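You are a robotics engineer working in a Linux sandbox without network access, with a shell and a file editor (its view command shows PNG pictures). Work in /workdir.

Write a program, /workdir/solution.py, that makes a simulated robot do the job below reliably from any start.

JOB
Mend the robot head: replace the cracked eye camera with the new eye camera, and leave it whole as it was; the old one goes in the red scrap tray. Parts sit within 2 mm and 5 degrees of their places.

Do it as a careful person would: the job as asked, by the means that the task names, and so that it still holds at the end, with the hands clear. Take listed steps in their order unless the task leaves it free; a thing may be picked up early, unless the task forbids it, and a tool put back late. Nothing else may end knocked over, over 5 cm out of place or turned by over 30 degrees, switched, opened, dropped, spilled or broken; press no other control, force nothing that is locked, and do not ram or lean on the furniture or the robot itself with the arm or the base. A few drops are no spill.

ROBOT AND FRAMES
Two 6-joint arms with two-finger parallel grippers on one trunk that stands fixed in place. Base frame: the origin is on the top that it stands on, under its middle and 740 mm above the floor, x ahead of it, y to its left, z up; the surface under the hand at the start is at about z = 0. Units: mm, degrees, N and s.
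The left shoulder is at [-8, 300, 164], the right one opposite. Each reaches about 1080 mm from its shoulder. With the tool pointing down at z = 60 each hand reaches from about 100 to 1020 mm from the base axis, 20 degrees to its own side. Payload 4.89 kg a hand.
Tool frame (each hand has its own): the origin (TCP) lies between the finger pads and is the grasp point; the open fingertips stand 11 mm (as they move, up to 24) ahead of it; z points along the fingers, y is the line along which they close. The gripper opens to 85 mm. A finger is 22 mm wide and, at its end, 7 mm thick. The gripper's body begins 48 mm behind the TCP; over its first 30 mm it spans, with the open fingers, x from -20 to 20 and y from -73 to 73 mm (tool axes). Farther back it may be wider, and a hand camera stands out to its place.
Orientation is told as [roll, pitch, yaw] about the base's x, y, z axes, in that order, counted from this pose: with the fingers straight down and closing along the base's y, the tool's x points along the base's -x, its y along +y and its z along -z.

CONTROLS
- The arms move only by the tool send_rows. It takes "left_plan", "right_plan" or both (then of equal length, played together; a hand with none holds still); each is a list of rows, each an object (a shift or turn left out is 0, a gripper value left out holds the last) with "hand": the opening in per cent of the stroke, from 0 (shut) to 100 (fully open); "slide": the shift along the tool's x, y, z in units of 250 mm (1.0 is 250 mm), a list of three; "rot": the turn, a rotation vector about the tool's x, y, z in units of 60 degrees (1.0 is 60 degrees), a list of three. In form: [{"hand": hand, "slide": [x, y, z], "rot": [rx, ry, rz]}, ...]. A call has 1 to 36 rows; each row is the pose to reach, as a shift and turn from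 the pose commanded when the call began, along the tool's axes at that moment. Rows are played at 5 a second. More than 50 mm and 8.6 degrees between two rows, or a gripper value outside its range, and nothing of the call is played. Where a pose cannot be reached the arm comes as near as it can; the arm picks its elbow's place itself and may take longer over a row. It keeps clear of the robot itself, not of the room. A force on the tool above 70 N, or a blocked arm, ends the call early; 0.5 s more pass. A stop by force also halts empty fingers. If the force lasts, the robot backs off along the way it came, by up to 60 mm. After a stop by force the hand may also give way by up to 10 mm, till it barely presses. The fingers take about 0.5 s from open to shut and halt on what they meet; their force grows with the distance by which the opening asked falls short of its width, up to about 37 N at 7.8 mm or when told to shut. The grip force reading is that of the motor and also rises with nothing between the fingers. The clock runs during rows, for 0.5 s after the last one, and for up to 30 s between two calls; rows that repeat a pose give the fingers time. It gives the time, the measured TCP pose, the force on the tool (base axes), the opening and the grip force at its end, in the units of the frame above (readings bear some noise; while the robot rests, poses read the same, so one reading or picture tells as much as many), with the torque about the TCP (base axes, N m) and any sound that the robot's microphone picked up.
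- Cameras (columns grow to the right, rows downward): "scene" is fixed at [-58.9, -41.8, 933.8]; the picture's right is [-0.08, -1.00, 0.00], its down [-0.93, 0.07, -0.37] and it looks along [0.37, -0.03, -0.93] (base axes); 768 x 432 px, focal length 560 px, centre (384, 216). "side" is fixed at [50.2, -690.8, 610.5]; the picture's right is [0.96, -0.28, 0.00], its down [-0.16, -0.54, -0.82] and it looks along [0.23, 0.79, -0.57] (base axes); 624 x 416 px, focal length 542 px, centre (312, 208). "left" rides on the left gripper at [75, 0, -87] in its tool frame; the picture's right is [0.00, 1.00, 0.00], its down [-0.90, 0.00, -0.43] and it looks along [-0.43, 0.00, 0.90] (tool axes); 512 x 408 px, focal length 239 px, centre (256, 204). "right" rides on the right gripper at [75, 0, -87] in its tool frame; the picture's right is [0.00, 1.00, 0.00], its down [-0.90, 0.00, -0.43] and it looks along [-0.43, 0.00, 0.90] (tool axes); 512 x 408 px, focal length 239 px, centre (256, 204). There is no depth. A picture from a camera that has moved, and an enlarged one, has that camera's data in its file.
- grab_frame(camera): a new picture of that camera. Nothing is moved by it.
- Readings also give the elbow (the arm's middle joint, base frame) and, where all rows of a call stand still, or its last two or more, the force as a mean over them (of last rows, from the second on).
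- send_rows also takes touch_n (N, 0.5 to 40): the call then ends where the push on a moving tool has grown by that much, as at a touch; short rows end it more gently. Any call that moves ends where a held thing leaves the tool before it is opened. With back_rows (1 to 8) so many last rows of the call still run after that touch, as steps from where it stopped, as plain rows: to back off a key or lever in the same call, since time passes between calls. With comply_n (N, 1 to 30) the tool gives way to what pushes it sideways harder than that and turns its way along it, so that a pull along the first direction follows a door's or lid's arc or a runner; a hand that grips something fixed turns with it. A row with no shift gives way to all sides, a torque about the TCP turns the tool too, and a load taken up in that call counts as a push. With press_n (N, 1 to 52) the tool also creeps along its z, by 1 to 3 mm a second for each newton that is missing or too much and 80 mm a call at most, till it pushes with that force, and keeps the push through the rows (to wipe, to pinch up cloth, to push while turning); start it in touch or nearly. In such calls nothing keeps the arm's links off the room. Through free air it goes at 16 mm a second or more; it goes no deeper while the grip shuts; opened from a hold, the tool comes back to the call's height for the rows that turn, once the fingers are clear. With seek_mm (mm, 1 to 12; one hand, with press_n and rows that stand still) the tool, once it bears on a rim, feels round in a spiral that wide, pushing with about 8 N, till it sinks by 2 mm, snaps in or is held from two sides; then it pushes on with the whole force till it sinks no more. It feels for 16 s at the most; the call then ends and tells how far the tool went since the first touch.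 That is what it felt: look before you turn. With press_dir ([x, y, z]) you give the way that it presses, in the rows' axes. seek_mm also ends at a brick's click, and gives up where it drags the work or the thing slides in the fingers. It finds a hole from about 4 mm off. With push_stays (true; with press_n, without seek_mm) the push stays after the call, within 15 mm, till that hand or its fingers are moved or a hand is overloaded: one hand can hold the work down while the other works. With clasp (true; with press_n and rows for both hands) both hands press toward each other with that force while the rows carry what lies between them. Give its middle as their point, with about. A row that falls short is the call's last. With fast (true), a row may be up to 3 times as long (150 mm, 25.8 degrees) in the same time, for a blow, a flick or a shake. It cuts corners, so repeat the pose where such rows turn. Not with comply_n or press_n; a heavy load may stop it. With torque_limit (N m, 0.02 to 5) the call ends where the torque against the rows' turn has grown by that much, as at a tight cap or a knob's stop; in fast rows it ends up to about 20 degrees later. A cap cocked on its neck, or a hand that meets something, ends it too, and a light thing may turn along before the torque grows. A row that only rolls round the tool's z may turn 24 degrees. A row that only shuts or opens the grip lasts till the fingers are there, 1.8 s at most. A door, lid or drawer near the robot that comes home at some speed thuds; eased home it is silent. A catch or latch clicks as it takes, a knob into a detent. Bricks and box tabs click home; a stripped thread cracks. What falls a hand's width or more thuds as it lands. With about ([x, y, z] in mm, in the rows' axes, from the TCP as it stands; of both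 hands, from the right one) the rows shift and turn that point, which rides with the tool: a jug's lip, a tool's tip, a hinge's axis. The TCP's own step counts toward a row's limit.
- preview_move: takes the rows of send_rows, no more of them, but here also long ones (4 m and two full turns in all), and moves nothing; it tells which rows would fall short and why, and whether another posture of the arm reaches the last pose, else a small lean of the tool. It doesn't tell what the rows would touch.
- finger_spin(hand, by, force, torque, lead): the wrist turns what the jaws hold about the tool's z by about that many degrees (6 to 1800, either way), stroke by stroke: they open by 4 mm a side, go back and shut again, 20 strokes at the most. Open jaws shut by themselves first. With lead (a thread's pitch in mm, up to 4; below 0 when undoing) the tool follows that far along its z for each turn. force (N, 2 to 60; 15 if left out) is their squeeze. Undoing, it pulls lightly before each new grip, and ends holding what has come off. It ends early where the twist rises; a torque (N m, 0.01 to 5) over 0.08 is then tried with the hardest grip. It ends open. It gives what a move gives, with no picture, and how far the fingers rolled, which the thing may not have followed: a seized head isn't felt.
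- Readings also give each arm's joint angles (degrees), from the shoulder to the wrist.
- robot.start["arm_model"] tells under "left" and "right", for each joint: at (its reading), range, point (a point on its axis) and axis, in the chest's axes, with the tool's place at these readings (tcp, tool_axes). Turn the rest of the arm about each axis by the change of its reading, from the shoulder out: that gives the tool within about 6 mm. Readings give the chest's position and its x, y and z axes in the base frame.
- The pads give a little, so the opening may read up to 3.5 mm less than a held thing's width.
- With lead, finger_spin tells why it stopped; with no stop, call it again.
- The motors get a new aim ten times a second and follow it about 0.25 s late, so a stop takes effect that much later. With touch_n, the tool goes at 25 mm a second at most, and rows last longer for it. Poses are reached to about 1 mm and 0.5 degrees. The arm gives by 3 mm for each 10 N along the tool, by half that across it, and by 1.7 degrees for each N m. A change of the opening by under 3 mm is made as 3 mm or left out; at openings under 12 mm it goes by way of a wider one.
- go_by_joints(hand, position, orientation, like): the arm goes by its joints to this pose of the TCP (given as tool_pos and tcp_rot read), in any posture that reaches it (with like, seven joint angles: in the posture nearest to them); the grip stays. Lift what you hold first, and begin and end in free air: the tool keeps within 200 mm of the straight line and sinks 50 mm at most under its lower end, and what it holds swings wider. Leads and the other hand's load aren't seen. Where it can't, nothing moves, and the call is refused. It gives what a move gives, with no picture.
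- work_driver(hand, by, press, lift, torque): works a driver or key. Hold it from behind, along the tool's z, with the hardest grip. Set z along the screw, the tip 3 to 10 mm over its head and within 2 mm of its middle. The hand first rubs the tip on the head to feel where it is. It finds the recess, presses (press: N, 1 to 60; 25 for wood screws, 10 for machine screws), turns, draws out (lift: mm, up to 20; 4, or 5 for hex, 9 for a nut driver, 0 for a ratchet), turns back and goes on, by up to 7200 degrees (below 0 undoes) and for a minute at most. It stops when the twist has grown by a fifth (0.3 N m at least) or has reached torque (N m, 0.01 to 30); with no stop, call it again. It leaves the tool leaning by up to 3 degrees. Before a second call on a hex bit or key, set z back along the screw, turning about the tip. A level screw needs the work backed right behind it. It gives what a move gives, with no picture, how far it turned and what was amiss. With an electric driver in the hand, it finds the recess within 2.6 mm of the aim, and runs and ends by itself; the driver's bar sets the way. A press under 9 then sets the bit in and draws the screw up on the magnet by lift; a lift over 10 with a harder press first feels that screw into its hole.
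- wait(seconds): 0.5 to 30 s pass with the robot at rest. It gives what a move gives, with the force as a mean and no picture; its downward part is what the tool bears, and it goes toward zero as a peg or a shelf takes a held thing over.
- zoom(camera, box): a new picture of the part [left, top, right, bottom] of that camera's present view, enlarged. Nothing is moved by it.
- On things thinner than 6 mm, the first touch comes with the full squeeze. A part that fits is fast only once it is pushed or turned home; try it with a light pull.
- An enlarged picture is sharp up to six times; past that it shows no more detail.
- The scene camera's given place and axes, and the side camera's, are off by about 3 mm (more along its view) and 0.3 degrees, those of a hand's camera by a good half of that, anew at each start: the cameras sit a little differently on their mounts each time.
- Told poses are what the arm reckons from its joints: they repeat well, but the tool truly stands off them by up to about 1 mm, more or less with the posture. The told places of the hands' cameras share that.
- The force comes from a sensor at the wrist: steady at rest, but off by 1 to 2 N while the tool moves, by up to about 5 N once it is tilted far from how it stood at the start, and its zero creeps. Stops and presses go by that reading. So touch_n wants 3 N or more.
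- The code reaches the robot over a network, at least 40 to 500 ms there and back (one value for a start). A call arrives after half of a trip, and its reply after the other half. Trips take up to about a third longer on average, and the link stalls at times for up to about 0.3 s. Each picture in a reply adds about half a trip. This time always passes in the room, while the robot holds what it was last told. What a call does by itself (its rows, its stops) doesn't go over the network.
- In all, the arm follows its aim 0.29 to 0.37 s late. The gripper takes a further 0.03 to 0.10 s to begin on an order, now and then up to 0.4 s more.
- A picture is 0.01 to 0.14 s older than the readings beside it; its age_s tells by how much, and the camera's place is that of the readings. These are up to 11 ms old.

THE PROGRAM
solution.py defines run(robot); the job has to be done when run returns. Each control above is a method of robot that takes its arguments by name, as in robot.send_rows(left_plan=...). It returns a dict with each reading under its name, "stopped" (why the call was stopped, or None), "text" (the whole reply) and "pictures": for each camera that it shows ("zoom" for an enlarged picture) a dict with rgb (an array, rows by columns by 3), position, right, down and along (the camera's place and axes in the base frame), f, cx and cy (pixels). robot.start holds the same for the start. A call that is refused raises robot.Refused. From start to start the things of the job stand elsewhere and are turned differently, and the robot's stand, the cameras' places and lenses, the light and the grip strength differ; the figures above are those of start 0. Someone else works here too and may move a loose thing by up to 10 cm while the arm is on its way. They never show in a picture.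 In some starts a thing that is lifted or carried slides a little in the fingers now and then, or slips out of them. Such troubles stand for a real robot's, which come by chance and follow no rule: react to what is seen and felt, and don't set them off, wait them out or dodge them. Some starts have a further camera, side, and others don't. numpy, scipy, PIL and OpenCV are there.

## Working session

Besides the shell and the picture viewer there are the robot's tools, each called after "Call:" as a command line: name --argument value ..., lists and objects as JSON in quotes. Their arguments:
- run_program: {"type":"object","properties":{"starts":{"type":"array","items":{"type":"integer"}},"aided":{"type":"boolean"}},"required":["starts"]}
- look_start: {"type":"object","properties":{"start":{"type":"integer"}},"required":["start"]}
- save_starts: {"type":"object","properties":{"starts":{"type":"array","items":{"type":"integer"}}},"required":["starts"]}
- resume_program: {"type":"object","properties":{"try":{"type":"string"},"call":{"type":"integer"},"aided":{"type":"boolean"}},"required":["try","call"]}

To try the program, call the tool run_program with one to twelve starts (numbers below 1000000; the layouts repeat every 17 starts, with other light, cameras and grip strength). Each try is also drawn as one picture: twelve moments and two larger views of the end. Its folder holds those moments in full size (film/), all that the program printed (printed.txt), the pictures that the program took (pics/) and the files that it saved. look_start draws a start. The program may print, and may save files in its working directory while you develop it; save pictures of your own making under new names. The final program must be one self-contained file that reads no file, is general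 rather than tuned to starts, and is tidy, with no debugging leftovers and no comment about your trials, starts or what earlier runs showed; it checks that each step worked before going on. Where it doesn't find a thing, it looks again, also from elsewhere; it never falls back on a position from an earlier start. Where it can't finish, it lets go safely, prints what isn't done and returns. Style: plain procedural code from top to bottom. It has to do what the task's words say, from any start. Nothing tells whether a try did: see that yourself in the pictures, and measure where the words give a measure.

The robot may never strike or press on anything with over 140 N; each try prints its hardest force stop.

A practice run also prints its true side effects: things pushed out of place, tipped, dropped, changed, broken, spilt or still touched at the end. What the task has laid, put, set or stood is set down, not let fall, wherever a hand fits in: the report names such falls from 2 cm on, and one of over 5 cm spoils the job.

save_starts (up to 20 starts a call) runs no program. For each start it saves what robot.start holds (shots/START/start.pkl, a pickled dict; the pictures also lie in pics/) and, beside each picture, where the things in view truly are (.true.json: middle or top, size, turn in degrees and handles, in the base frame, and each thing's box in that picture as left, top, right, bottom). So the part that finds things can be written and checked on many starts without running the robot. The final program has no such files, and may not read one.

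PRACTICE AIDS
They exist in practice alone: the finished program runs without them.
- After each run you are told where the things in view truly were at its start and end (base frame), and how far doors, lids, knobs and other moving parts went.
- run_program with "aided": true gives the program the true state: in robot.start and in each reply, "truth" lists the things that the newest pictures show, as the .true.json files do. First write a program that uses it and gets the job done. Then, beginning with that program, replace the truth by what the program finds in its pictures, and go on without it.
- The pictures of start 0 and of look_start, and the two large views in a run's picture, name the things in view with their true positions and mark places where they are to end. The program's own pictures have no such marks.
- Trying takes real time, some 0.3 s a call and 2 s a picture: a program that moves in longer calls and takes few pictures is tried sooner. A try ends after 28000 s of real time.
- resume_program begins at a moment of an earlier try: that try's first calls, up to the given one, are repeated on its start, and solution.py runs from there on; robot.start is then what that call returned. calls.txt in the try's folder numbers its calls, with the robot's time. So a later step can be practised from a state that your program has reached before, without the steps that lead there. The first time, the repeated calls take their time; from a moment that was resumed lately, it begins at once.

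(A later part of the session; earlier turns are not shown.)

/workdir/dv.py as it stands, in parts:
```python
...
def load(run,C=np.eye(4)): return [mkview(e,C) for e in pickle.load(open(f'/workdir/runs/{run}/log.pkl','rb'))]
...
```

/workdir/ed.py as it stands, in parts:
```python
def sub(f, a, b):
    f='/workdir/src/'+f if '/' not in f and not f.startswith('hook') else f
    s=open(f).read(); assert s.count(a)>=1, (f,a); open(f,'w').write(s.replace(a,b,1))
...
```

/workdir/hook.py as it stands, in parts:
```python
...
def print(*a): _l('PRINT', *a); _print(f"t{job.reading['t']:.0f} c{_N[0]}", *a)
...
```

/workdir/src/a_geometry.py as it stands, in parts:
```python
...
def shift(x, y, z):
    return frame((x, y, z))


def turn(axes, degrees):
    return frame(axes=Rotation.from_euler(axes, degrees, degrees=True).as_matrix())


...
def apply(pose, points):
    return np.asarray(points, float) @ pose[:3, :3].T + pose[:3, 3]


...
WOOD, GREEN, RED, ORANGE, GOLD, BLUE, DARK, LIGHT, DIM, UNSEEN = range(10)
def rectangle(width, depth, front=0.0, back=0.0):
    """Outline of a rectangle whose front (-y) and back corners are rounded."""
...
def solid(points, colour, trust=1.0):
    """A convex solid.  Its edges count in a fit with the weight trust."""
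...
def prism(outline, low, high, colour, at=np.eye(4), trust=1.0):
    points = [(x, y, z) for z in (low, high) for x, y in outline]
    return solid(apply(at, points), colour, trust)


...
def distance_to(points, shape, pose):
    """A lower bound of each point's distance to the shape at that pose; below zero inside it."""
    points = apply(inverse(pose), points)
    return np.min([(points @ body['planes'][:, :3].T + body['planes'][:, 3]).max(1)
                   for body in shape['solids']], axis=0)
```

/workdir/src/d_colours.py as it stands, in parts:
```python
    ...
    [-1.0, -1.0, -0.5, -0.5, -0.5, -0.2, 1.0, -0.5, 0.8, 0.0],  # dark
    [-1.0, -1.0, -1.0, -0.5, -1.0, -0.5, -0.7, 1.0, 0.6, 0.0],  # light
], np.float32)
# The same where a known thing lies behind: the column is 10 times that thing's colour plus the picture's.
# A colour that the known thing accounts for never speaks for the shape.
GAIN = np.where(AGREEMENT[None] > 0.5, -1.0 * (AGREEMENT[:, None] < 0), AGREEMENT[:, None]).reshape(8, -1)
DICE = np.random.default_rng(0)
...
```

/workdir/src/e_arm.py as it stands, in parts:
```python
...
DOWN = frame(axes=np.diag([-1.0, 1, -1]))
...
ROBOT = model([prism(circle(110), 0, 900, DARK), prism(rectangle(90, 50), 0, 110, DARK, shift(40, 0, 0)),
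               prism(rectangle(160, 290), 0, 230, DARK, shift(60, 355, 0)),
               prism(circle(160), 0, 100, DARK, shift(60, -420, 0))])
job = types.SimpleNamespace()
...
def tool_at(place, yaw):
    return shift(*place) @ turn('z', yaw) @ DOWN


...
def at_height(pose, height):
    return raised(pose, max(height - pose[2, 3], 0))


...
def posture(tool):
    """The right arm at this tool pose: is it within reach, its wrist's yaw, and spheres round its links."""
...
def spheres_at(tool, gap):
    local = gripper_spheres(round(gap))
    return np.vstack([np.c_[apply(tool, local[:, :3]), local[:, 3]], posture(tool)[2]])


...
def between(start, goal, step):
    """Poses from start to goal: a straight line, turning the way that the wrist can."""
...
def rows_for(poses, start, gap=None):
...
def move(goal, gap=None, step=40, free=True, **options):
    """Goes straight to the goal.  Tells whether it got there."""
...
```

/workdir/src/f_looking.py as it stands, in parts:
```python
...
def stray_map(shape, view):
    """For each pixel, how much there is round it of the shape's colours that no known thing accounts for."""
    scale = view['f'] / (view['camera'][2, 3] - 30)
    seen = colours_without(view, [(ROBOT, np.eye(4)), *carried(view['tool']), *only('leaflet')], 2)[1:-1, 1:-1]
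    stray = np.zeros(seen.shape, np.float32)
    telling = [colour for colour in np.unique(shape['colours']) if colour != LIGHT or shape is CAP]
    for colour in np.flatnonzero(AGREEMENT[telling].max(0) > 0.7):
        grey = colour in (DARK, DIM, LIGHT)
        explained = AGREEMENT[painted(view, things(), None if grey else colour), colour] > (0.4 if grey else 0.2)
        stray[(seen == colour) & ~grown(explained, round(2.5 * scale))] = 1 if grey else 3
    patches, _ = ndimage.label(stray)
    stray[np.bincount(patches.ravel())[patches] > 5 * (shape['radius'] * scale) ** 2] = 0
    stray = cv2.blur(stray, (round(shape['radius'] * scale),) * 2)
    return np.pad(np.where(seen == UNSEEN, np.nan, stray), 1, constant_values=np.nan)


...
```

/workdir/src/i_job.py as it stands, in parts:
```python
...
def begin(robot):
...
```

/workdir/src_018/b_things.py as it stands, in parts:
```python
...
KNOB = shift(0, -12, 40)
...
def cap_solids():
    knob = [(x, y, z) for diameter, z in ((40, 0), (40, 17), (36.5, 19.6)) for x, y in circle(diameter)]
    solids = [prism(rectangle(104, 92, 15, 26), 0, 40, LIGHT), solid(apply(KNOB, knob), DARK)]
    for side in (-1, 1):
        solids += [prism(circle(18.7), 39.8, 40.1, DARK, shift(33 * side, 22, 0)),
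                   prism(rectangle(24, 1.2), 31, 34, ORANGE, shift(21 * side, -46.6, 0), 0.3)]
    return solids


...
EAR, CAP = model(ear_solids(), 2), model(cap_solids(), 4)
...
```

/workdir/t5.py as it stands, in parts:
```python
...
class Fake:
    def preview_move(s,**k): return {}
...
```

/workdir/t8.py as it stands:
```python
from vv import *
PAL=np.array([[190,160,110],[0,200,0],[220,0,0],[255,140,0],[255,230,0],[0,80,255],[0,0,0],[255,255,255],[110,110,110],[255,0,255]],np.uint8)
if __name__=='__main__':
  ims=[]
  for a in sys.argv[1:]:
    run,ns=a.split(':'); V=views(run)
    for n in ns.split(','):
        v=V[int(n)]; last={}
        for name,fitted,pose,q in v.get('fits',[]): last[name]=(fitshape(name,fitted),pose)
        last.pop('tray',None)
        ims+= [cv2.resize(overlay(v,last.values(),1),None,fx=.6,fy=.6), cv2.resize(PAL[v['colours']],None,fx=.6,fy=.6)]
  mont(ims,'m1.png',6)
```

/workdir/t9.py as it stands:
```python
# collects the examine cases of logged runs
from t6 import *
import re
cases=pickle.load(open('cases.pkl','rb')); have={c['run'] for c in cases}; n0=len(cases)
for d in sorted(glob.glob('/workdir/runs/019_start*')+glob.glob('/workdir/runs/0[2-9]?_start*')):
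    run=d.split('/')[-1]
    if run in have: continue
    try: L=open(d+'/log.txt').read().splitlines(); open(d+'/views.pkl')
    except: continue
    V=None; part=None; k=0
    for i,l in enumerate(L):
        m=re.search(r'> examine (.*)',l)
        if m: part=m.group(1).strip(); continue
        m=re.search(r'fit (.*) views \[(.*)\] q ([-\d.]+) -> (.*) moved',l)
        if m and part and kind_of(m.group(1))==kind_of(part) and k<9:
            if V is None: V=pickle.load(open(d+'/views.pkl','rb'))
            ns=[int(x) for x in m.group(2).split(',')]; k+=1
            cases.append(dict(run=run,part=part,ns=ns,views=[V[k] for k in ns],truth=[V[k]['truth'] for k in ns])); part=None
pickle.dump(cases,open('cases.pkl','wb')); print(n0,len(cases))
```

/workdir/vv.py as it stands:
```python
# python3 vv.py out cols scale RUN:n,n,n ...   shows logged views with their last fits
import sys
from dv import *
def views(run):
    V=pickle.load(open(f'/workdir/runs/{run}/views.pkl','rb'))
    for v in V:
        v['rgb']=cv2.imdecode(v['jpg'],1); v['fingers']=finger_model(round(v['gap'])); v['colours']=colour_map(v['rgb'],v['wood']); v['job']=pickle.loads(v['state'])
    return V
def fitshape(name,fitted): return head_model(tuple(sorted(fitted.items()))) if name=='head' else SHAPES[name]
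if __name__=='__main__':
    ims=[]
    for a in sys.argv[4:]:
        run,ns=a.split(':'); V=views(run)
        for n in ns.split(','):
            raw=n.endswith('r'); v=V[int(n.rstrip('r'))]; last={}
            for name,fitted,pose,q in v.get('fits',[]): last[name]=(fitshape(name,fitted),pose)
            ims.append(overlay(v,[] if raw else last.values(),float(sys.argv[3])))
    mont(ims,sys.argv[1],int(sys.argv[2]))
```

Call:
run_program --starts '[20,29,32,18,19,21]' --aided true

```text
start 20: the program ran to its end; ended at 632 s after 484 calls; force stops 0; side effects: none; picture: runs/020_start20/film.png
truly, at the start (base frame, mm): robot head middle [248.0, -67.0, 56.0], turned -45.0 degrees; skull cap middle [265.0, -51.0, 101.0], turned -45.0 degrees; eye camera middle [226.0, -60.0, 89.0], turned -45.0 degrees; eye camera middle [203.0, -220.0, 15.0], turned -163.0 degrees; pointed ear middle [257.0, -12.0, 127.0], turned -45.0 degrees; pointed ear middle [304.0, -58.0, 127.0], turned -45.0 degrees; cracked eye camera middle [256.0, -89.0, 89.0], turned -45.0 degrees; head scrap top [244.0, 135.0, 4.0], turned -94.0 degrees; spare eye board middle [283.0, -244.0, 14.0], turned -89.0 degrees; head leaflet middle [587.0, -121.0, 133.0], turned -78.0 degrees; red scrap tray middle [244.0, 135.0, 14.0], turned -94.0 degrees; yellow blade fuse middle [528.0, -318.0, 628.0], turned -90.0 degrees; fuse and relay board middle [590.0, -290.0, 614.0], turned -90.0 degrees
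truly, at the end (base frame, mm): robot head middle [248.0, -67.0, 56.0], turned -45.0 degrees; skull cap middle [264.0, -51.0, 101.0], turned -45.0 degrees; eye camera middle [226.0, -60.0, 89.0], turned -45.0 degrees; eye camera middle [256.0, -89.0, 89.0], turned -45.0 degrees; pointed ear middle [257.0, -12.0, 127.0], turned -45.0 degrees; pointed ear middle [304.0, -58.0, 127.0], turned -44.0 degrees; cracked eye camera middle [236.0, 125.0, 16.0], turned -40.0 degrees; head scrap top [244.0, 135.0, 4.0], turned -94.0 degrees; spare eye board middle [282.0, -244.0, 14.0], turned -90.0 degrees; red scrap tray middle [244.0, 135.0, 14.0], turned -94.0 degrees; head leaflet middle [587.0, -121.0, 133.0], turned -78.0 degrees
t255 c192 DROP cap 299.8 -290.0 188.7
t259 c194 Trouble: the cap slipped out of the fingers.
t446 c343 DROP cap 318.0 -373.8 188.5
t450 c345 Trouble: the cap slipped out of the fingers.
t625 c479 The head is mended and the cracked eye is in the tray.
calls 484 views 92 real 849s

start 29: the program ran to its end; ended at 566 s after 496 calls; force stops 0; side effects: none; picture: runs/020_start29/film.png
truly, at the start (base frame, mm): robot head middle [216.0, 10.0, 56.0], turned -159.0 degrees; skull cap middle [225.0, -11.0, 101.0], turned -159.0 degrees; eye camera middle [232.0, 28.0, 89.0], turned -159.0 degrees; eye camera middle [142.0, -232.0, 23.0], turned 170.0 degrees; pointed ear middle [264.0, -20.0, 127.0], turned -159.0 degrees; pointed ear middle [202.0, -44.0, 127.0], turned -159.0 degrees; cracked eye camera middle [193.0, 13.0, 89.0], turned -159.0 degrees; head scrap top [176.0, 208.0, 4.0], turned -70.0 degrees; head leaflet middle [481.0, 108.0, 133.0], turned -86.0 degrees; spare eye board middle [184.0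, -213.0, 14.0], turned -82.0 degrees; motor card board middle [490.0, 240.0, 614.0], turned -90.0 degrees; red scrap tray middle [176.0, 208.0, 14.0], turned -70.0 degrees; fuse and relay board middle [490.0, -240.0, 614.0], turned -90.0 degrees; leg controller chassis middle [490.0, 0.0, 645.0], turned 0.0 degrees
truly, at the end (base frame, mm): robot head middle [217.0, 10.0, 56.0], turned -159.0 degrees; skull cap middle [384.0, -345.0, 46.0], turned -40.0 degrees; eye camera middle [232.0, 28.0, 89.0], turned -159.0 degrees; eye camera middle [394.0, -193.0, 12.0], turned 118.0 degrees; pointed ear middle [371.0, -57.0, 6.0], turned -60.0 degrees; pointed ear middle [534.0, -303.0, 6.0], turned -144.0 degrees; cracked eye camera middle [193.0, 13.0, 89.0], turned -159.0 degrees; head scrap top [176.0, 208.0, 4.0], turned -70.0 degrees; head leaflet middle [481.0, 108.0, 133.0], turned -86.0 degrees; spare eye board middle [184.0, -213.0, 14.0], turned -82.0 degrees; motor card board middle [490.0, 240.0, 614.0], turned -90.0 degrees; red scrap tray middle [176.0, 208.0, 14.0], turned -70.0 degrees; fuse and relay board middle [490.0, -240.0, 614.0], turned -90.0 degrees
t255 c212 DROP cap 257.9 -74.9 189.9
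t258 c214 Trouble: the cap slipped out of the fingers.
t341 c292 DROP cap 281.7 -229.1 98.9
t344 c294 Trouble: the cap slipped out of the fingers.
t406 c358 Trouble: the cap cannot be made out between the fingers.
t436 c382 Trouble: the cap cannot be made out between the fingers.
t464 c407 Trouble: the cap cannot be made out between the fingers.
t493 c432 Trouble: the cap cannot be made out between the fingers.
t522 c457 Trouble: the cap cannot be made out between the fingers.
t550 c482 Trouble: the cap cannot be made out between the fingers.
t550 c482 Not done: take the cap off; find out which eye is cracked; put the cracked eye in the tray; plug the new eye in; put the cap on; put the right ear on; put the left ear on.
t550 c487 Trouble: the cap cannot be made out between the fingers.
calls 496 views 95 real 835s

start 32: the program ran to its end; ended at 327 s after 598 calls; force stops 0; side effects: none; picture: runs/020_start32/film.png
truly, at the start (base frame, mm): robot head middle [186.0, -117.0, 56.0], turned -127.0 degrees; skull cap middle [205.0, -130.0, 101.0], turned -127.0 degrees; eye camera middle [190.0, -93.0, 89.0], turned -127.0 degrees; eye camera middle [252.0, -285.0, 23.0], turned 91.0 degrees; pointed ear middle [242.0, -117.0, 127.0], turned -127.0 degrees; pointed ear middle [202.0, -170.0, 127.0], turned -127.0 degrees; cracked eye camera middle [165.0, -127.0, 89.0], turned -127.0 degrees; head scrap top [194.0, 163.0, 4.0], turned -84.0 degrees; head leaflet middle [530.0, -73.0, 133.0], turned -77.0 degrees; spare eye board middle [239.0, -336.0, 14.0], turned -98.0 degrees; red scrap tray middle [194.0, 163.0, 14.0], turned -84.0 degrees; motor card board middle [540.0, 140.0, 614.0], turned -90.0 degrees
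truly, at the end (base frame, mm): robot head middle [186.0, -117.0, 56.0], turned -127.0 degrees; skull cap middle [205.0, -130.0, 101.0], turned -127.0 degrees; eye camera middle [190.0, -93.0, 89.0], turned -127.0 degrees; eye camera middle [324.0, -204.0, 16.0], turned 61.0 degrees; pointed ear middle [242.0, -117.0, 127.0], turned -127.0 degrees; pointed ear middle [183.0, -234.0, 6.0], turned 25.0 degrees; cracked eye camera middle [165.0, -127.0, 89.0], turned -127.0 degrees; head scrap top [194.0, 163.0, 4.0], turned -84.0 degrees; spare eye board middle [239.0, -336.0, 14.0], turned -98.0 degrees; head leaflet middle [530.0, -73.0, 133.0], turned -77.0 degrees; red scrap tray middle [194.0, 163.0, 14.0], turned -84.0 degrees; motor card board middle [540.0, 140.0, 614.0], turned -90.0 degrees
t127 c98 DROP left ear 226.5 -122.6 203.9
t130 c100 Trouble: the left ear slipped out of the fingers.
t153 c184 Trouble: the fingers cannot get at the left ear.
t185 c256 Trouble: the fingers cannot get at the left ear.
t210 c321 Trouble: the fingers cannot get at the left ear.
t234 c386 Trouble: the fingers cannot get at the left ear.
t257 c457 Trouble: the fingers cannot get at the left ear.
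t282 c528 Trouble: the fingers cannot get at the left ear.
t308 c593 Trouble: the fingers cannot get at the left ear.
t308 c593 Not done: take the left ear off; take the right ear off; take the cap off; find out which eye is cracked; put the cracked eye in the tray; plug the new eye in; put the cap on; put the right ear on; put the left ear on.
calls 598 views 42 real 576s

start 18: the program ran to its end; ended at 528 s after 460 calls; force stops 0; side effects: none; picture: runs/020_start18/film.png
truly, at the start (base frame, mm): robot head middle [174.0, -3.0, 56.0], turned -105.0 degrees; skull cap middle [196.0, -9.0, 101.0], turned -105.0 degrees; eye camera middle [169.0, 20.0, 89.0], turned -105.0 degrees; eye camera middle [192.0, -218.0, 23.0], turned -139.0 degrees; pointed ear middle [226.0, 17.0, 127.0], turned -105.0 degrees; pointed ear middle [209.0, -47.0, 127.0], turned -105.0 degrees; cracked eye camera middle [158.0, -21.0, 89.0], turned -105.0 degrees; head scrap top [246.0, 233.0, 4.0], turned -121.0 degrees; head leaflet middle [545.0, 61.0, 133.0], turned -87.0 degrees; spare eye board middle [227.0, -175.0, 14.0], turned -118.0 degrees; red scrap tray middle [246.0, 233.0, 14.0], turned -121.0 degrees
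truly, at the end (base frame, mm): robot head middle [174.0, -3.0, 56.0], turned -105.0 degrees; skull cap middle [196.0, -10.0, 101.0], turned -105.0 degrees; eye camera middle [169.0, 20.0, 89.0], turned -105.0 degrees; eye camera middle [158.0, -21.0, 89.0], turned -105.0 degrees; pointed ear middle [226.0, 17.0, 127.0], turned -105.0 degrees; pointed ear middle [209.0, -47.0, 127.0], turned -105.0 degrees; cracked eye camera middle [233.0, 234.0, 16.0], turned -100.0 degrees; head scrap top [246.0, 233.0, 4.0], turned -121.0 degrees; spare eye board middle [227.0, -175.0, 14.0], turned -118.0 degrees; head leaflet middle [545.0, 61.0, 133.0], turned -87.0 degrees; red scrap tray middle [246.0, 233.0, 14.0], turned -121.0 degrees
t187 c147 DROP cap 184.7 -5.1 153.4
t191 c149 Trouble: the cap slipped out of the fingers.
t236 c192 DROP cap 363.9 -283.5 129.7
t239 c194 Trouble: the cap slipped out of the fingers.
t447 c375 DROP left ear 208.1 -46.3 172.1
t450 c377 Trouble: the left ear slipped out of the fingers.
t522 c455 The head is mended and the cracked eye is in the tray.
calls 460 views 98 real 739s

start 19: the program ran to its end; ended at 602 s after 538 calls; force stops 0; side effects: none; picture: runs/020_start19/film.png
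truly, at the start (base frame, mm): robot head middle [265.0, -45.0, 56.0], turned -116.0 degrees; skull cap middle [286.0, -55.0, 101.0], turned -116.0 degrees; eye camera middle [265.0, -21.0, 89.0], turned -116.0 degrees; eye camera middle [223.0, -304.0, 23.0], turned 72.0 degrees; pointed ear middle [320.0, -35.0, 127.0], turned -116.0 degrees; pointed ear middle [291.0, -94.0, 127.0], turned -116.0 degrees; cracked eye camera middle [246.0, -58.0, 89.0], turned -116.0 degrees; head scrap top [220.0, 160.0, 4.0], turned -84.0 degrees; head leaflet middle [532.0, -27.0, 133.0], turned -79.0 degrees; green blade fuse middle [478.0, -256.0, 628.0], turned -90.0 degrees; red blade fuse middle [478.0, -312.0, 628.0], turned -90.0 degrees; leg controller chassis middle [540.0, -100.0, 645.0], turned 0.0 degrees; yellow blade fuse middle [478.0, -368.0, 628.0], turned -90.0 degrees; fuse and relay board middle [540.0, -340.0, 614.0], turned -90.0 degrees; red processor module middle [565.0, -268.0, 624.0], turned -90.0 degrees; red scrap tray middle [220.0, 160.0, 14.0], turned -84.0 degrees
truly, at the end (base frame, mm): robot head middle [265.0, -45.0, 56.0], turned -116.0 degrees; skull cap middle [286.0, -55.0, 101.0], turned -117.0 degrees; eye camera middle [265.0, -21.0, 89.0], turned -116.0 degrees; eye camera middle [246.0, -59.0, 89.0], turned -116.0 degrees; pointed ear middle [320.0, -35.0, 127.0], turned -117.0 degrees; pointed ear middle [291.0, -94.0, 127.0], turned -117.0 degrees; cracked eye camera middle [204.0, 163.0, 16.0], turned -100.0 degrees; head scrap top [220.0, 160.0, 4.0], turned -84.0 degrees; spare eye board middle [206.0, -352.0, 14.0], turned -104.0 degrees; red scrap tray middle [220.0, 160.0, 14.0], turned -84.0 degrees; head leaflet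 middle [532.0, -27.0, 133.0], turned -79.0 degrees; green blade fuse middle [478.0, -256.0, 628.0], turned -90.0 degrees; red blade fuse middle [478.0, -312.0, 628.0], turned -90.0 degrees; yellow blade fuse middle [478.0, -368.0, 628.0], turned -90.0 degrees; fuse and relay board middle [540.0, -340.0, 614.0], turned -90.0 degrees
t137 c148 DROP left ear 290.9 -94.1 172.8
t140 c150 Trouble: the left ear slipped out of the fingers.
t191 c194 DROP left ear 185.1 -174.8 102.8
t194 c196 Trouble: the left ear slipped out of the fingers.
t276 c267 DROP cap 275.3 -49.2 171.5
t280 c269 Trouble: the cap slipped out of the fingers.
t597 c533 The head is mended and the cracked eye is in the tray.
calls 538 views 105 real 837s

start 21: the program ran to its end; ended at 1226 s after 1053 calls; force stops 0; side effects: none; picture: runs/020_start21/film.png
truly, at the start (base frame, mm): robot head middle [213.0, -54.0, 56.0], turned -61.0 degrees; skull cap middle [233.0, -43.0, 101.0], turned -61.0 degrees; eye camera middle [193.0, -41.0, 89.0], turned -61.0 degrees; eye camera middle [198.0, -292.0, 23.0], turned 51.0 degrees; pointed ear middle [236.0, -3.0, 127.0], turned -61.0 degrees; pointed ear middle [269.0, -61.0, 127.0], turned -61.0 degrees; cracked eye camera middle [214.0, -78.0, 89.0], turned -61.0 degrees; head scrap top [203.0, 149.0, 4.0], turned -90.0 degrees; head leaflet middle [544.0, -207.0, 133.0], turned -81.0 degrees; green blade fuse middle [478.0, -256.0, 628.0], turned -90.0 degrees; leg controller chassis middle [540.0, -100.0, 645.0], turned 0.0 degrees; red blade fuse middle [478.0, -312.0, 628.0], turned -90.0 degrees; motor card board middle [540.0, 140.0, 614.0], turned -90.0 degrees; orange clamp bar middle [548.0, 140.0, 623.0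], turned -90.0 degrees; red scrap tray middle [203.0, 149.0, 14.0], turned -90.0 degrees; spare eye board middle [238.0, -290.0, 14.0], turned -87.0 degrees
truly, at the end (base frame, mm): robot head middle [213.0, -54.0, 56.0], turned -61.0 degrees; skull cap middle [287.0, -201.0, 30.0], turned 110.0 degrees; eye camera middle [193.0, -41.0, 89.0], turned -61.0 degrees; eye camera middle [350.0, -241.0, 12.0], turned -81.0 degrees; pointed ear middle [344.0, -198.0, 6.0], turned 178.0 degrees; pointed ear middle [345.0, 64.0, 27.0], turned 0.0 degrees; cracked eye camera middle [214.0, -78.0, 89.0], turned -61.0 degrees; head scrap top [203.0, 149.0, 4.0], turned -90.0 degrees; spare eye board middle [238.0, -290.0, 14.0], turned -87.0 degrees; head leaflet middle [544.0, -207.0, 133.0], turned -81.0 degrees; red scrap tray middle [203.0, 149.0, 14.0], turned -90.0 degrees; purple motor card middle [482.0, 221.0, 635.0], turned -90.0 degrees; motor card board middle [540.0, 140.0, 614.0], turned -90.0 degrees; purple motor card middle [482.0, 165.0, 635.0], turned -90.0 degrees; orange clamp bar middle [548.0, 140.0, 623.0], turned -90.0 degrees; black thumb nut middle [598.0, 170.0, 619.0], turned -90.0 degrees
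t120 c92 DROP left ear 268.0 -60.8 172.5
t123 c94 Trouble: the left ear slipped out of the fingers.
t249 c187 DROP cap 222.5 -48.0 166.7
t252 c189 Trouble: the cap slipped out of the fingers.
t311 c242 DROP cap 256.8 -188.9 190.0
t315 c244 Trouble: the cap slipped out of the fingers.
t465 c380 Trouble: the cap is not to be seen.
t606 c504 Trouble: the cap is not to be seen.
t762 c640 Trouble: the cap is not to be seen.
t915 c776 Trouble: the cap is not to be seen.
t1066 c912 Trouble: the cap is not to be seen.
t1217 c1048 Trouble: the cap is not to be seen.
t1217 c1048 Not done: take the cap off; find out which eye is cracked; put the cracked eye in the tray; plug the new eye in; put the cap on; put the right ear on; put the left ear on.
calls 1053 views 238 real 1571s
```

```bash
cd /workdir && grep -v '   play' runs/020_start29/log.txt | grep -v preview | grep -B13 -A0 -m1 'made out' | cut -c1-150; echo; grep -v '   play' runs/020_start21/log.txt | grep -v preview | grep -A22 '315 c244. PRINT' | grep -v 'fit \(head\|tray\|leaflet\)' | cut -c1-170; echo;  grep -B70 -m1 'cannot get at' runs/020_start32/log.txt | grep -v '   play' | cut -c1-170 | awk 'NR<8 || NR%12==0'
```

```text
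[366 c321] > locate new eye
[366 c321]   stray ['395.0 -175.0 11.0 s0.36', '209.0 -31.5 81.8 s0.20', '315.0 -135.0 11.0 s0.11', '415.0 -205.0 11.0 s0.10']
[366 c321] > examine new eye
[379 c333]   loose at 395.0 -175.0 11.0
[379 c333]   fit new eye views [61, 62, 63] q 0.87 -> 396.4 -186.2 11.9 132.9 88.6 147.0 moved 0.0 0.0
[379 c333] > pick_up cap
[379 c334]   grasp cap use 2 width 3 gap 14 in part 50.5 -17.6 1.2 -180.0 -55.0 -90.0 lean 30
[389 c338]   fit cap views [64] q 0.87 -> 318.5 -171.7 55.4 -154.4 -0.3 -156.2 moved 0.1 0.2
[396 c343]   fit cap views [65] q 0.83 -> 318.8 -172.5 80.0 -155.2 -0.6 -156.3 moved 1.2 0.8
[396 c343]   grip 50.4 -17.1 0.2 -179.5 -54.3 -90.5
[396 c353] > set_down
[406 c358]   fit cap views [67] q 0.36 -> 334.9 -346.0 81.5 -90.1 0.1 -179.8 moved 0.3 0.2
[406 c358]   fit cap views [67] q 0.36 -> 334.9 -346.0 81.5 -90.1 0.1 -179.8 moved 3.1 19.9
[406 c358] PRINT Trouble: the cap cannot be made out between the fingers.

[315 c244] PRINT Trouble: the cap slipped out of the fingers.
[315 c244] > recover
[318 c247] > survey
[326 c259]   fit board views [49, 50, 51] q 0.70 -> 237.9 -289.6 -0.7 -0.2 0.1 -86.4 moved 0.7 0.2
[326 c259] > locate cap
[326 c259]   stray ['275.0 -185.0 31.3 s0.58', '365.0 -195.0 31.3 s0.17', '295.0 -275.0 31.3 s0.14', '405.0 475.0 31.3 s0.10']
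[326 c259] > examine cap
[338 c271]   fit board views [52, 53, 54] q 0.70 -> 237.9 -289.9 -0.1 0.1 -0.0 -86.7 moved 0.3 0.3
[338 c271]   loose at 275.0 -185.0 31.3
[338 c271]   fit cap views [52, 53, 54] q 0.51 -> 282.9 -203.8 19.8 -20.8 -7.5 -69.2 moved 0.0 0.0
[357 c287]   stray ['295.0 -175.0 31.3 s0.53', '305.0 -265.0 31.3 s0.37', '215.0 -225.0 31.3 s0.12']
[357 c287] > examine cap
[369 c299]   fit board views [59, 60, 61] q 0.56 -> 237.8 -290.3 -0.5 -0.2 0.0 -87.0 moved 0.9 0.6
[369 c299]   loose at 295.0 -175.0 31.3
[369 c299]   fit cap views [59, 60, 61] q 0.40 -> 287.4 -203.5 12.6 -0.2 -2.8 -68.2 moved 0.0 0.0
[369 c299] > examine cap
[384 c311]   fit board views [62, 63, 64] q 0.79 -> 237.5 -290.0 -0.2 0.1 0.1 -86.5 moved 0.7 0.2
[384 c311]   loose at 305.0 -265.0 31.3
[384 c311]   fit cap views [62, 63, 64] q 0.36 -> 295.5 -192.1 5.5 -2.2 2.1 173.0 moved 0.0 0.0
[384 c311] > survey

[141 c115]   fit tray views [18, 19, 20] q 0.73 -> 194.4 162.0 -3.3 0.2 0.0 96.8 moved 3.7 0.2
[141 c115]   fit board views [18, 19, 20] q 0.88 -> 239.1 -337.8 -0.4 0.0 -0.1 -97.7 moved 0.8 0.2
[141 c115]   fit leaflet views [18, 19, 20] q 0.72 -> 532.7 -67.1 -1.4 0.2 -0.4 -77.5 moved 3.4 0.6
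[141 c115] > locate left ear
[141 c115]   stray ['175.0 -235.0 12.3 s0.56', '188.0 -182.2 123.4 s0.16']
[141 c115] > examine left ear
[153 c127]   loose at 175.0 -235.0 12.3
[153 c130]    preview: right hand would fall short: row 17, 18, 19, 20, 21 (row 17: the arm would meet the robot's body; short by 7.0 mm and 6.
[153 c141]    preview: right hand would fall short: row 30, 31, 32, 33 (row 30: the arm would meet the robot's body; short by 113.0 mm and 0.0 
[153 c153]    preview: right hand would fall short: row 32, 33 (row 32: the arm would meet the robot's body; short by 42.0 mm and 0.0 degrees; 
[153 c165]    preview: right hand would fall short: row 22 (row 22: the arm would meet the robot's body; short by 39.0 mm and 0.0 degrees; no c
[153 c177]    preview: right hand would fall short: row 15, 16 (row 15: the arm would meet the robot's body; short by 55.0 mm and 0.0 degrees; 
```

```bash
cd /workdir && python3 t8.py 020_start29:65,67 020_start21:52,53,54 020_start32:21,22,19; grep -B64 -m1 'cannot get at' runs/020_start32/log.txt | grep -v preview | cut -c1-170 | tail -5; grep -B64 -m1 'cannot get at' runs/020_start32/log.txt | grep  preview | cut -c1-250 | sed 's/.*row [0-9]*: //' | cut -c1-50 | sed 's/short by.*//' | sort | uniq -c
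```

```text
[153 c127]   loose at 175.0 -235.0 12.3
[153 c127]   fit left ear views [21, 22, 23] q 0.96 -> 188.5 -248.6 6.4 90.0 0.2 -154.8 moved 0.0 0.0
[153 c127] > pick_up left ear
[153 c130] > push_aside left ear
[153 c184] PRINT Trouble: the fingers cannot get at the left ear.
      1 the arm would meet the 
      1 the arm would meet the robo
      1 the arm would meet the robot's bod
      1 the arm would meet the robot's body
     53 the arm would meet the robot's body; 
```

View /workdir/m1.png

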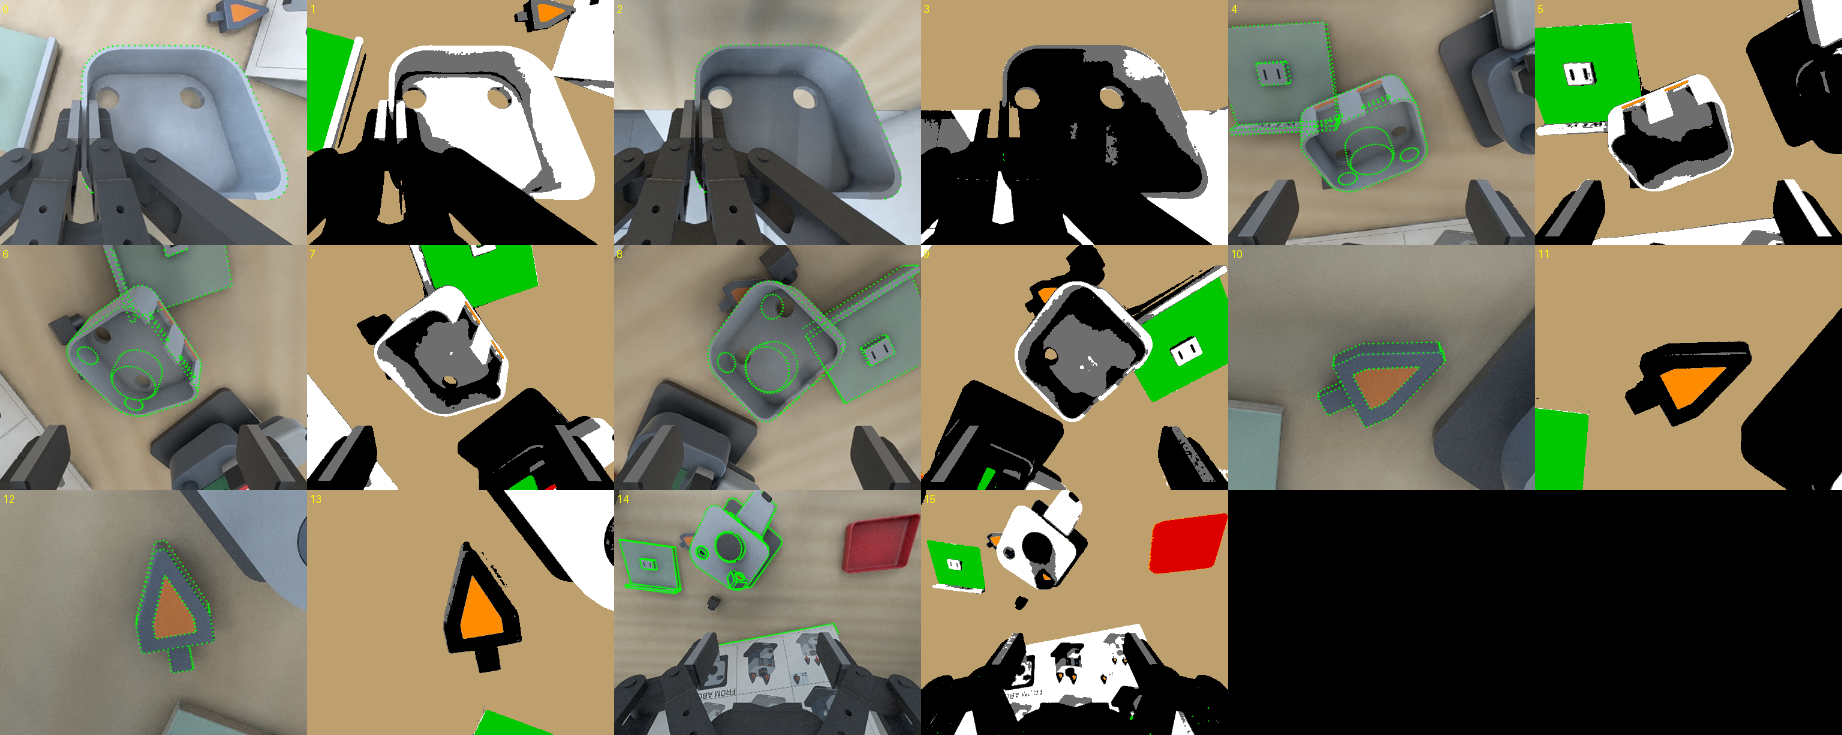

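```bash
cd /workdir && cat > e1.py <<'EOF'
from ed import *
sub('d_colours.py',"1.0, 0.6, 0.0],  # light\n","1.0, 0.6, 0.0],  # light\n    [-1.0, -1.0, -1.0, -0.5, -1.0, -0.5, 0.7, 0.7, 0.7, 0.0],  # dim\n")
sub('d_colours.py',".reshape(8, -1)",".reshape(9, -1)")
sub('b_things.py',"solid(apply(KNOB, knob), DARK)]","solid(apply(KNOB, knob), DARK),\n              prism(rectangle(98, 86, 12, 23), -0.1, 0, DIM)]")
sub('f_looking.py',"if colour != LIGHT or shape is CAP]","if colour != LIGHT or shape is CAP]")
EOF
python3 e1.py; cat > probe.py <<'EOF'


def run(robot):
    import pickle
    begin(robot); move(tool_at((300, -220, 230), 20), 30)
    R = np.random.default_rng(int(robot.start['pictures']['right']['rgb'].sum()) % 1000); out = []
    while len(out) < 900:
        tw = R.uniform(0, 360); p = R.uniform((60, -470, 10), (330, 260, 130))
        T = shift(*p) @ turn('z', tw) @ turn('y', R.uniform(0, 60)) @ turn('z', R.uniform(-180, 180) - tw) @ DOWN
        if not posture(T)[0]: continue
        S = spheres_at(T, 30); c = (distance_to(S[:, :3], ROBOT, np.eye(4)) - S[:, 3]).min()
        if not -15 < c < 130: continue
        path = between(job.aim, at_height(T, 230), 150) + between(at_height(T, 230), T, 150)
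        if len(path) > 36: continue
        r = robot.preview_move(right_plan=rows_for(path, job.aim))
        out.append((T, path, r['text']))
    pickle.dump(out, open('probe.pkl', 'wb'))
EOF
python3 build.py final probe.py; python3 t9.py; export OMP_NUM_THREADS=1 OPENBLAS_NUM_THREADS=1; python3 t11.py $(python3 -c "
import pickle;C=pickle.load(open('cases.pkl','rb'));print(','.join(str(k) for k,c in enumerate(C) if c['part']=='cap'))") | cut -c1-120 | tail -32
```

```text
1785 lines
217 019_start20 cap hit 0.86 [ 321. -201.   42.] [ 320. -203.   43.] tilt 15 t 4.558
222 019_start27 cap hit 0.9 [ 437. -482.   29.] [ 437. -481.   30.] tilt 0 t 4.393
224 019_start28 cap hit 0.93 [336. -87. 101.] [336. -86. 102.] tilt 0 t 4.328
225 019_start28 cap hit 0.91 [336. -87. 101.] [336. -86. 102.] tilt 0 t 4.502
229 019_start29 cap hit 0.77 [ 300. -140.   29.] [ 300. -141.   29.] tilt 180 t 4.039
232 019_start29 cap hit 0.76 [ 300. -140.   29.] [ 300. -141.   29.] tilt 180 t 4.258
240 019_start32 cap hit 0.95 [ 405. -440.   29.] [ 404. -441.   29.] tilt 0 t 4.231
Counter({'hit': 7}) mean time 4.329662357057844
[0.76 0.77 0.86 0.9  0.91 0.93 0.95] []bash:  5393 Killed                     python3 t9.py
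```

Call:
run_program --starts '[18,19,20]' --aided true

```text
start 18: the program ran to its end; ended at 53 s after 903 calls; force stops 0; side effects: none; picture: runs/021_start18/film.png
truly, at the start (base frame, mm): robot head middle [174.0, -3.0, 56.0], turned -105.0 degrees; skull cap middle [196.0, -9.0, 101.0], turned -105.0 degrees; eye camera middle [169.0, 20.0, 89.0], turned -105.0 degrees; eye camera middle [192.0, -218.0, 23.0], turned -139.0 degrees; pointed ear middle [226.0, 17.0, 127.0], turned -105.0 degrees; pointed ear middle [209.0, -47.0, 127.0], turned -105.0 degrees; cracked eye camera middle [158.0, -21.0, 89.0], turned -105.0 degrees; head scrap top [246.0, 233.0, 4.0], turned -121.0 degrees; head leaflet middle [545.0, 61.0, 133.0], turned -87.0 degrees; spare eye board middle [227.0, -175.0, 14.0], turned -118.0 degrees; red scrap tray middle [246.0, 233.0, 14.0], turned -121.0 degrees
truly, at the end (base frame, mm): robot head middle [174.0, -3.0, 56.0], turned -105.0 degrees; skull cap middle [196.0, -9.0, 101.0], turned -105.0 degrees; eye camera middle [169.0, 20.0, 89.0], turned -105.0 degrees; eye camera middle [192.0, -218.0, 23.0], turned -139.0 degrees; pointed ear middle [226.0, 17.0, 127.0], turned -105.0 degrees; pointed ear middle [209.0, -47.0, 127.0], turned -105.0 degrees; cracked eye camera middle [158.0, -21.0, 89.0], turned -105.0 degrees; head scrap top [246.0, 233.0, 4.0], turned -121.0 degrees; spare eye board middle [227.0, -175.0, 14.0], turned -118.0 degrees; head leaflet middle [545.0, 61.0, 133.0], turned -87.0 degrees; red scrap tray middle [246.0, 233.0, 14.0], turned -121.0 degrees

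start 19: the program ran to its end; ended at 65 s after 903 calls; force stops 0; side effects: none; picture: runs/021_start19/film.png
truly, at the start (base frame, mm): robot head middle [265.0, -45.0, 56.0], turned -116.0 degrees; skull cap middle [286.0, -55.0, 101.0], turned -116.0 degrees; eye camera middle [265.0, -21.0, 89.0], turned -116.0 degrees; eye camera middle [223.0, -304.0, 23.0], turned 72.0 degrees; pointed ear middle [320.0, -35.0, 127.0], turned -116.0 degrees; pointed ear middle [291.0, -94.0, 127.0], turned -116.0 degrees; cracked eye camera middle [246.0, -58.0, 89.0], turned -116.0 degrees; head scrap top [220.0, 160.0, 4.0], turned -84.0 degrees; head leaflet middle [532.0, -27.0, 133.0], turned -79.0 degrees; green blade fuse middle [478.0, -256.0, 628.0], turned -90.0 degrees; red blade fuse middle [478.0, -312.0, 628.0], turned -90.0 degrees; leg controller chassis middle [540.0, -100.0, 645.0], turned 0.0 degrees; yellow blade fuse middle [478.0, -368.0, 628.0], turned -90.0 degrees; fuse and relay board middle [540.0, -340.0, 614.0], turned -90.0 degrees; red processor module middle [565.0, -268.0, 624.0], turned -90.0 degrees; red scrap tray middle [220.0, 160.0, 14.0], turned -84.0 degrees
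truly, at the end (base frame, mm): robot head middle [265.0, -45.0, 56.0], turned -116.0 degrees; skull cap middle [286.0, -55.0, 101.0], turned -116.0 degrees; eye camera middle [265.0, -21.0, 89.0], turned -116.0 degrees; eye camera middle [223.0, -304.0, 23.0], turned 72.0 degrees; pointed ear middle [320.0, -35.0, 127.0], turned -116.0 degrees; pointed ear middle [291.0, -94.0, 127.0], turned -116.0 degrees; cracked eye camera middle [246.0, -58.0, 89.0], turned -116.0 degrees; head scrap top [220.0, 160.0, 4.0], turned -84.0 degrees; spare eye board middle [206.0, -352.0, 14.0], turned -104.0 degrees; head leaflet middle [532.0, -27.0, 133.0], turned -79.0 degrees; red scrap tray middle [220.0, 160.0, 14.0], turned -84.0 degrees; green blade fuse middle [478.0, -256.0, 628.0], turned -90.0 degrees

start 20: the program ran to its end; ended at 230 s after 903 calls; force stops 0; side effects: none; picture: runs/021_start20/film.png
truly, at the start (base frame, mm): robot head middle [248.0, -67.0, 56.0], turned -45.0 degrees; skull cap middle [265.0, -51.0, 101.0], turned -45.0 degrees; eye camera middle [226.0, -60.0, 89.0], turned -45.0 degrees; eye camera middle [203.0, -220.0, 15.0], turned -163.0 degrees; pointed ear middle [257.0, -12.0, 127.0], turned -45.0 degrees; pointed ear middle [304.0, -58.0, 127.0], turned -45.0 degrees; cracked eye camera middle [256.0, -89.0, 89.0], turned -45.0 degrees; head scrap top [244.0, 135.0, 4.0], turned -94.0 degrees; spare eye board middle [283.0, -244.0, 14.0], turned -89.0 degrees; head leaflet middle [587.0, -121.0, 133.0], turned -78.0 degrees; red scrap tray middle [244.0, 135.0, 14.0], turned -94.0 degrees; yellow blade fuse middle [528.0, -318.0, 628.0], turned -90.0 degrees; fuse and relay board middle [590.0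, -290.0, 614.0], turned -90.0 degrees
truly, at the end (base frame, mm): robot head middle [248.0, -67.0, 56.0], turned -45.0 degrees; skull cap middle [265.0, -51.0, 101.0], turned -45.0 degrees; eye camera middle [226.0, -60.0, 89.0], turned -45.0 degrees; eye camera middle [203.0, -220.0, 15.0], turned -163.0 degrees; pointed ear middle [257.0, -12.0, 127.0], turned -45.0 degrees; pointed ear middle [304.0, -58.0, 127.0], turned -45.0 degrees; cracked eye camera middle [256.0, -89.0, 89.0], turned -45.0 degrees; head scrap top [244.0, 135.0, 4.0], turned -94.0 degrees; spare eye board middle [283.0, -244.0, 14.0], turned -89.0 degrees; head leaflet middle [587.0, -121.0, 133.0], turned -78.0 degrees; red scrap tray middle [244.0, 135.0, 14.0], turned -94.0 degrees
```

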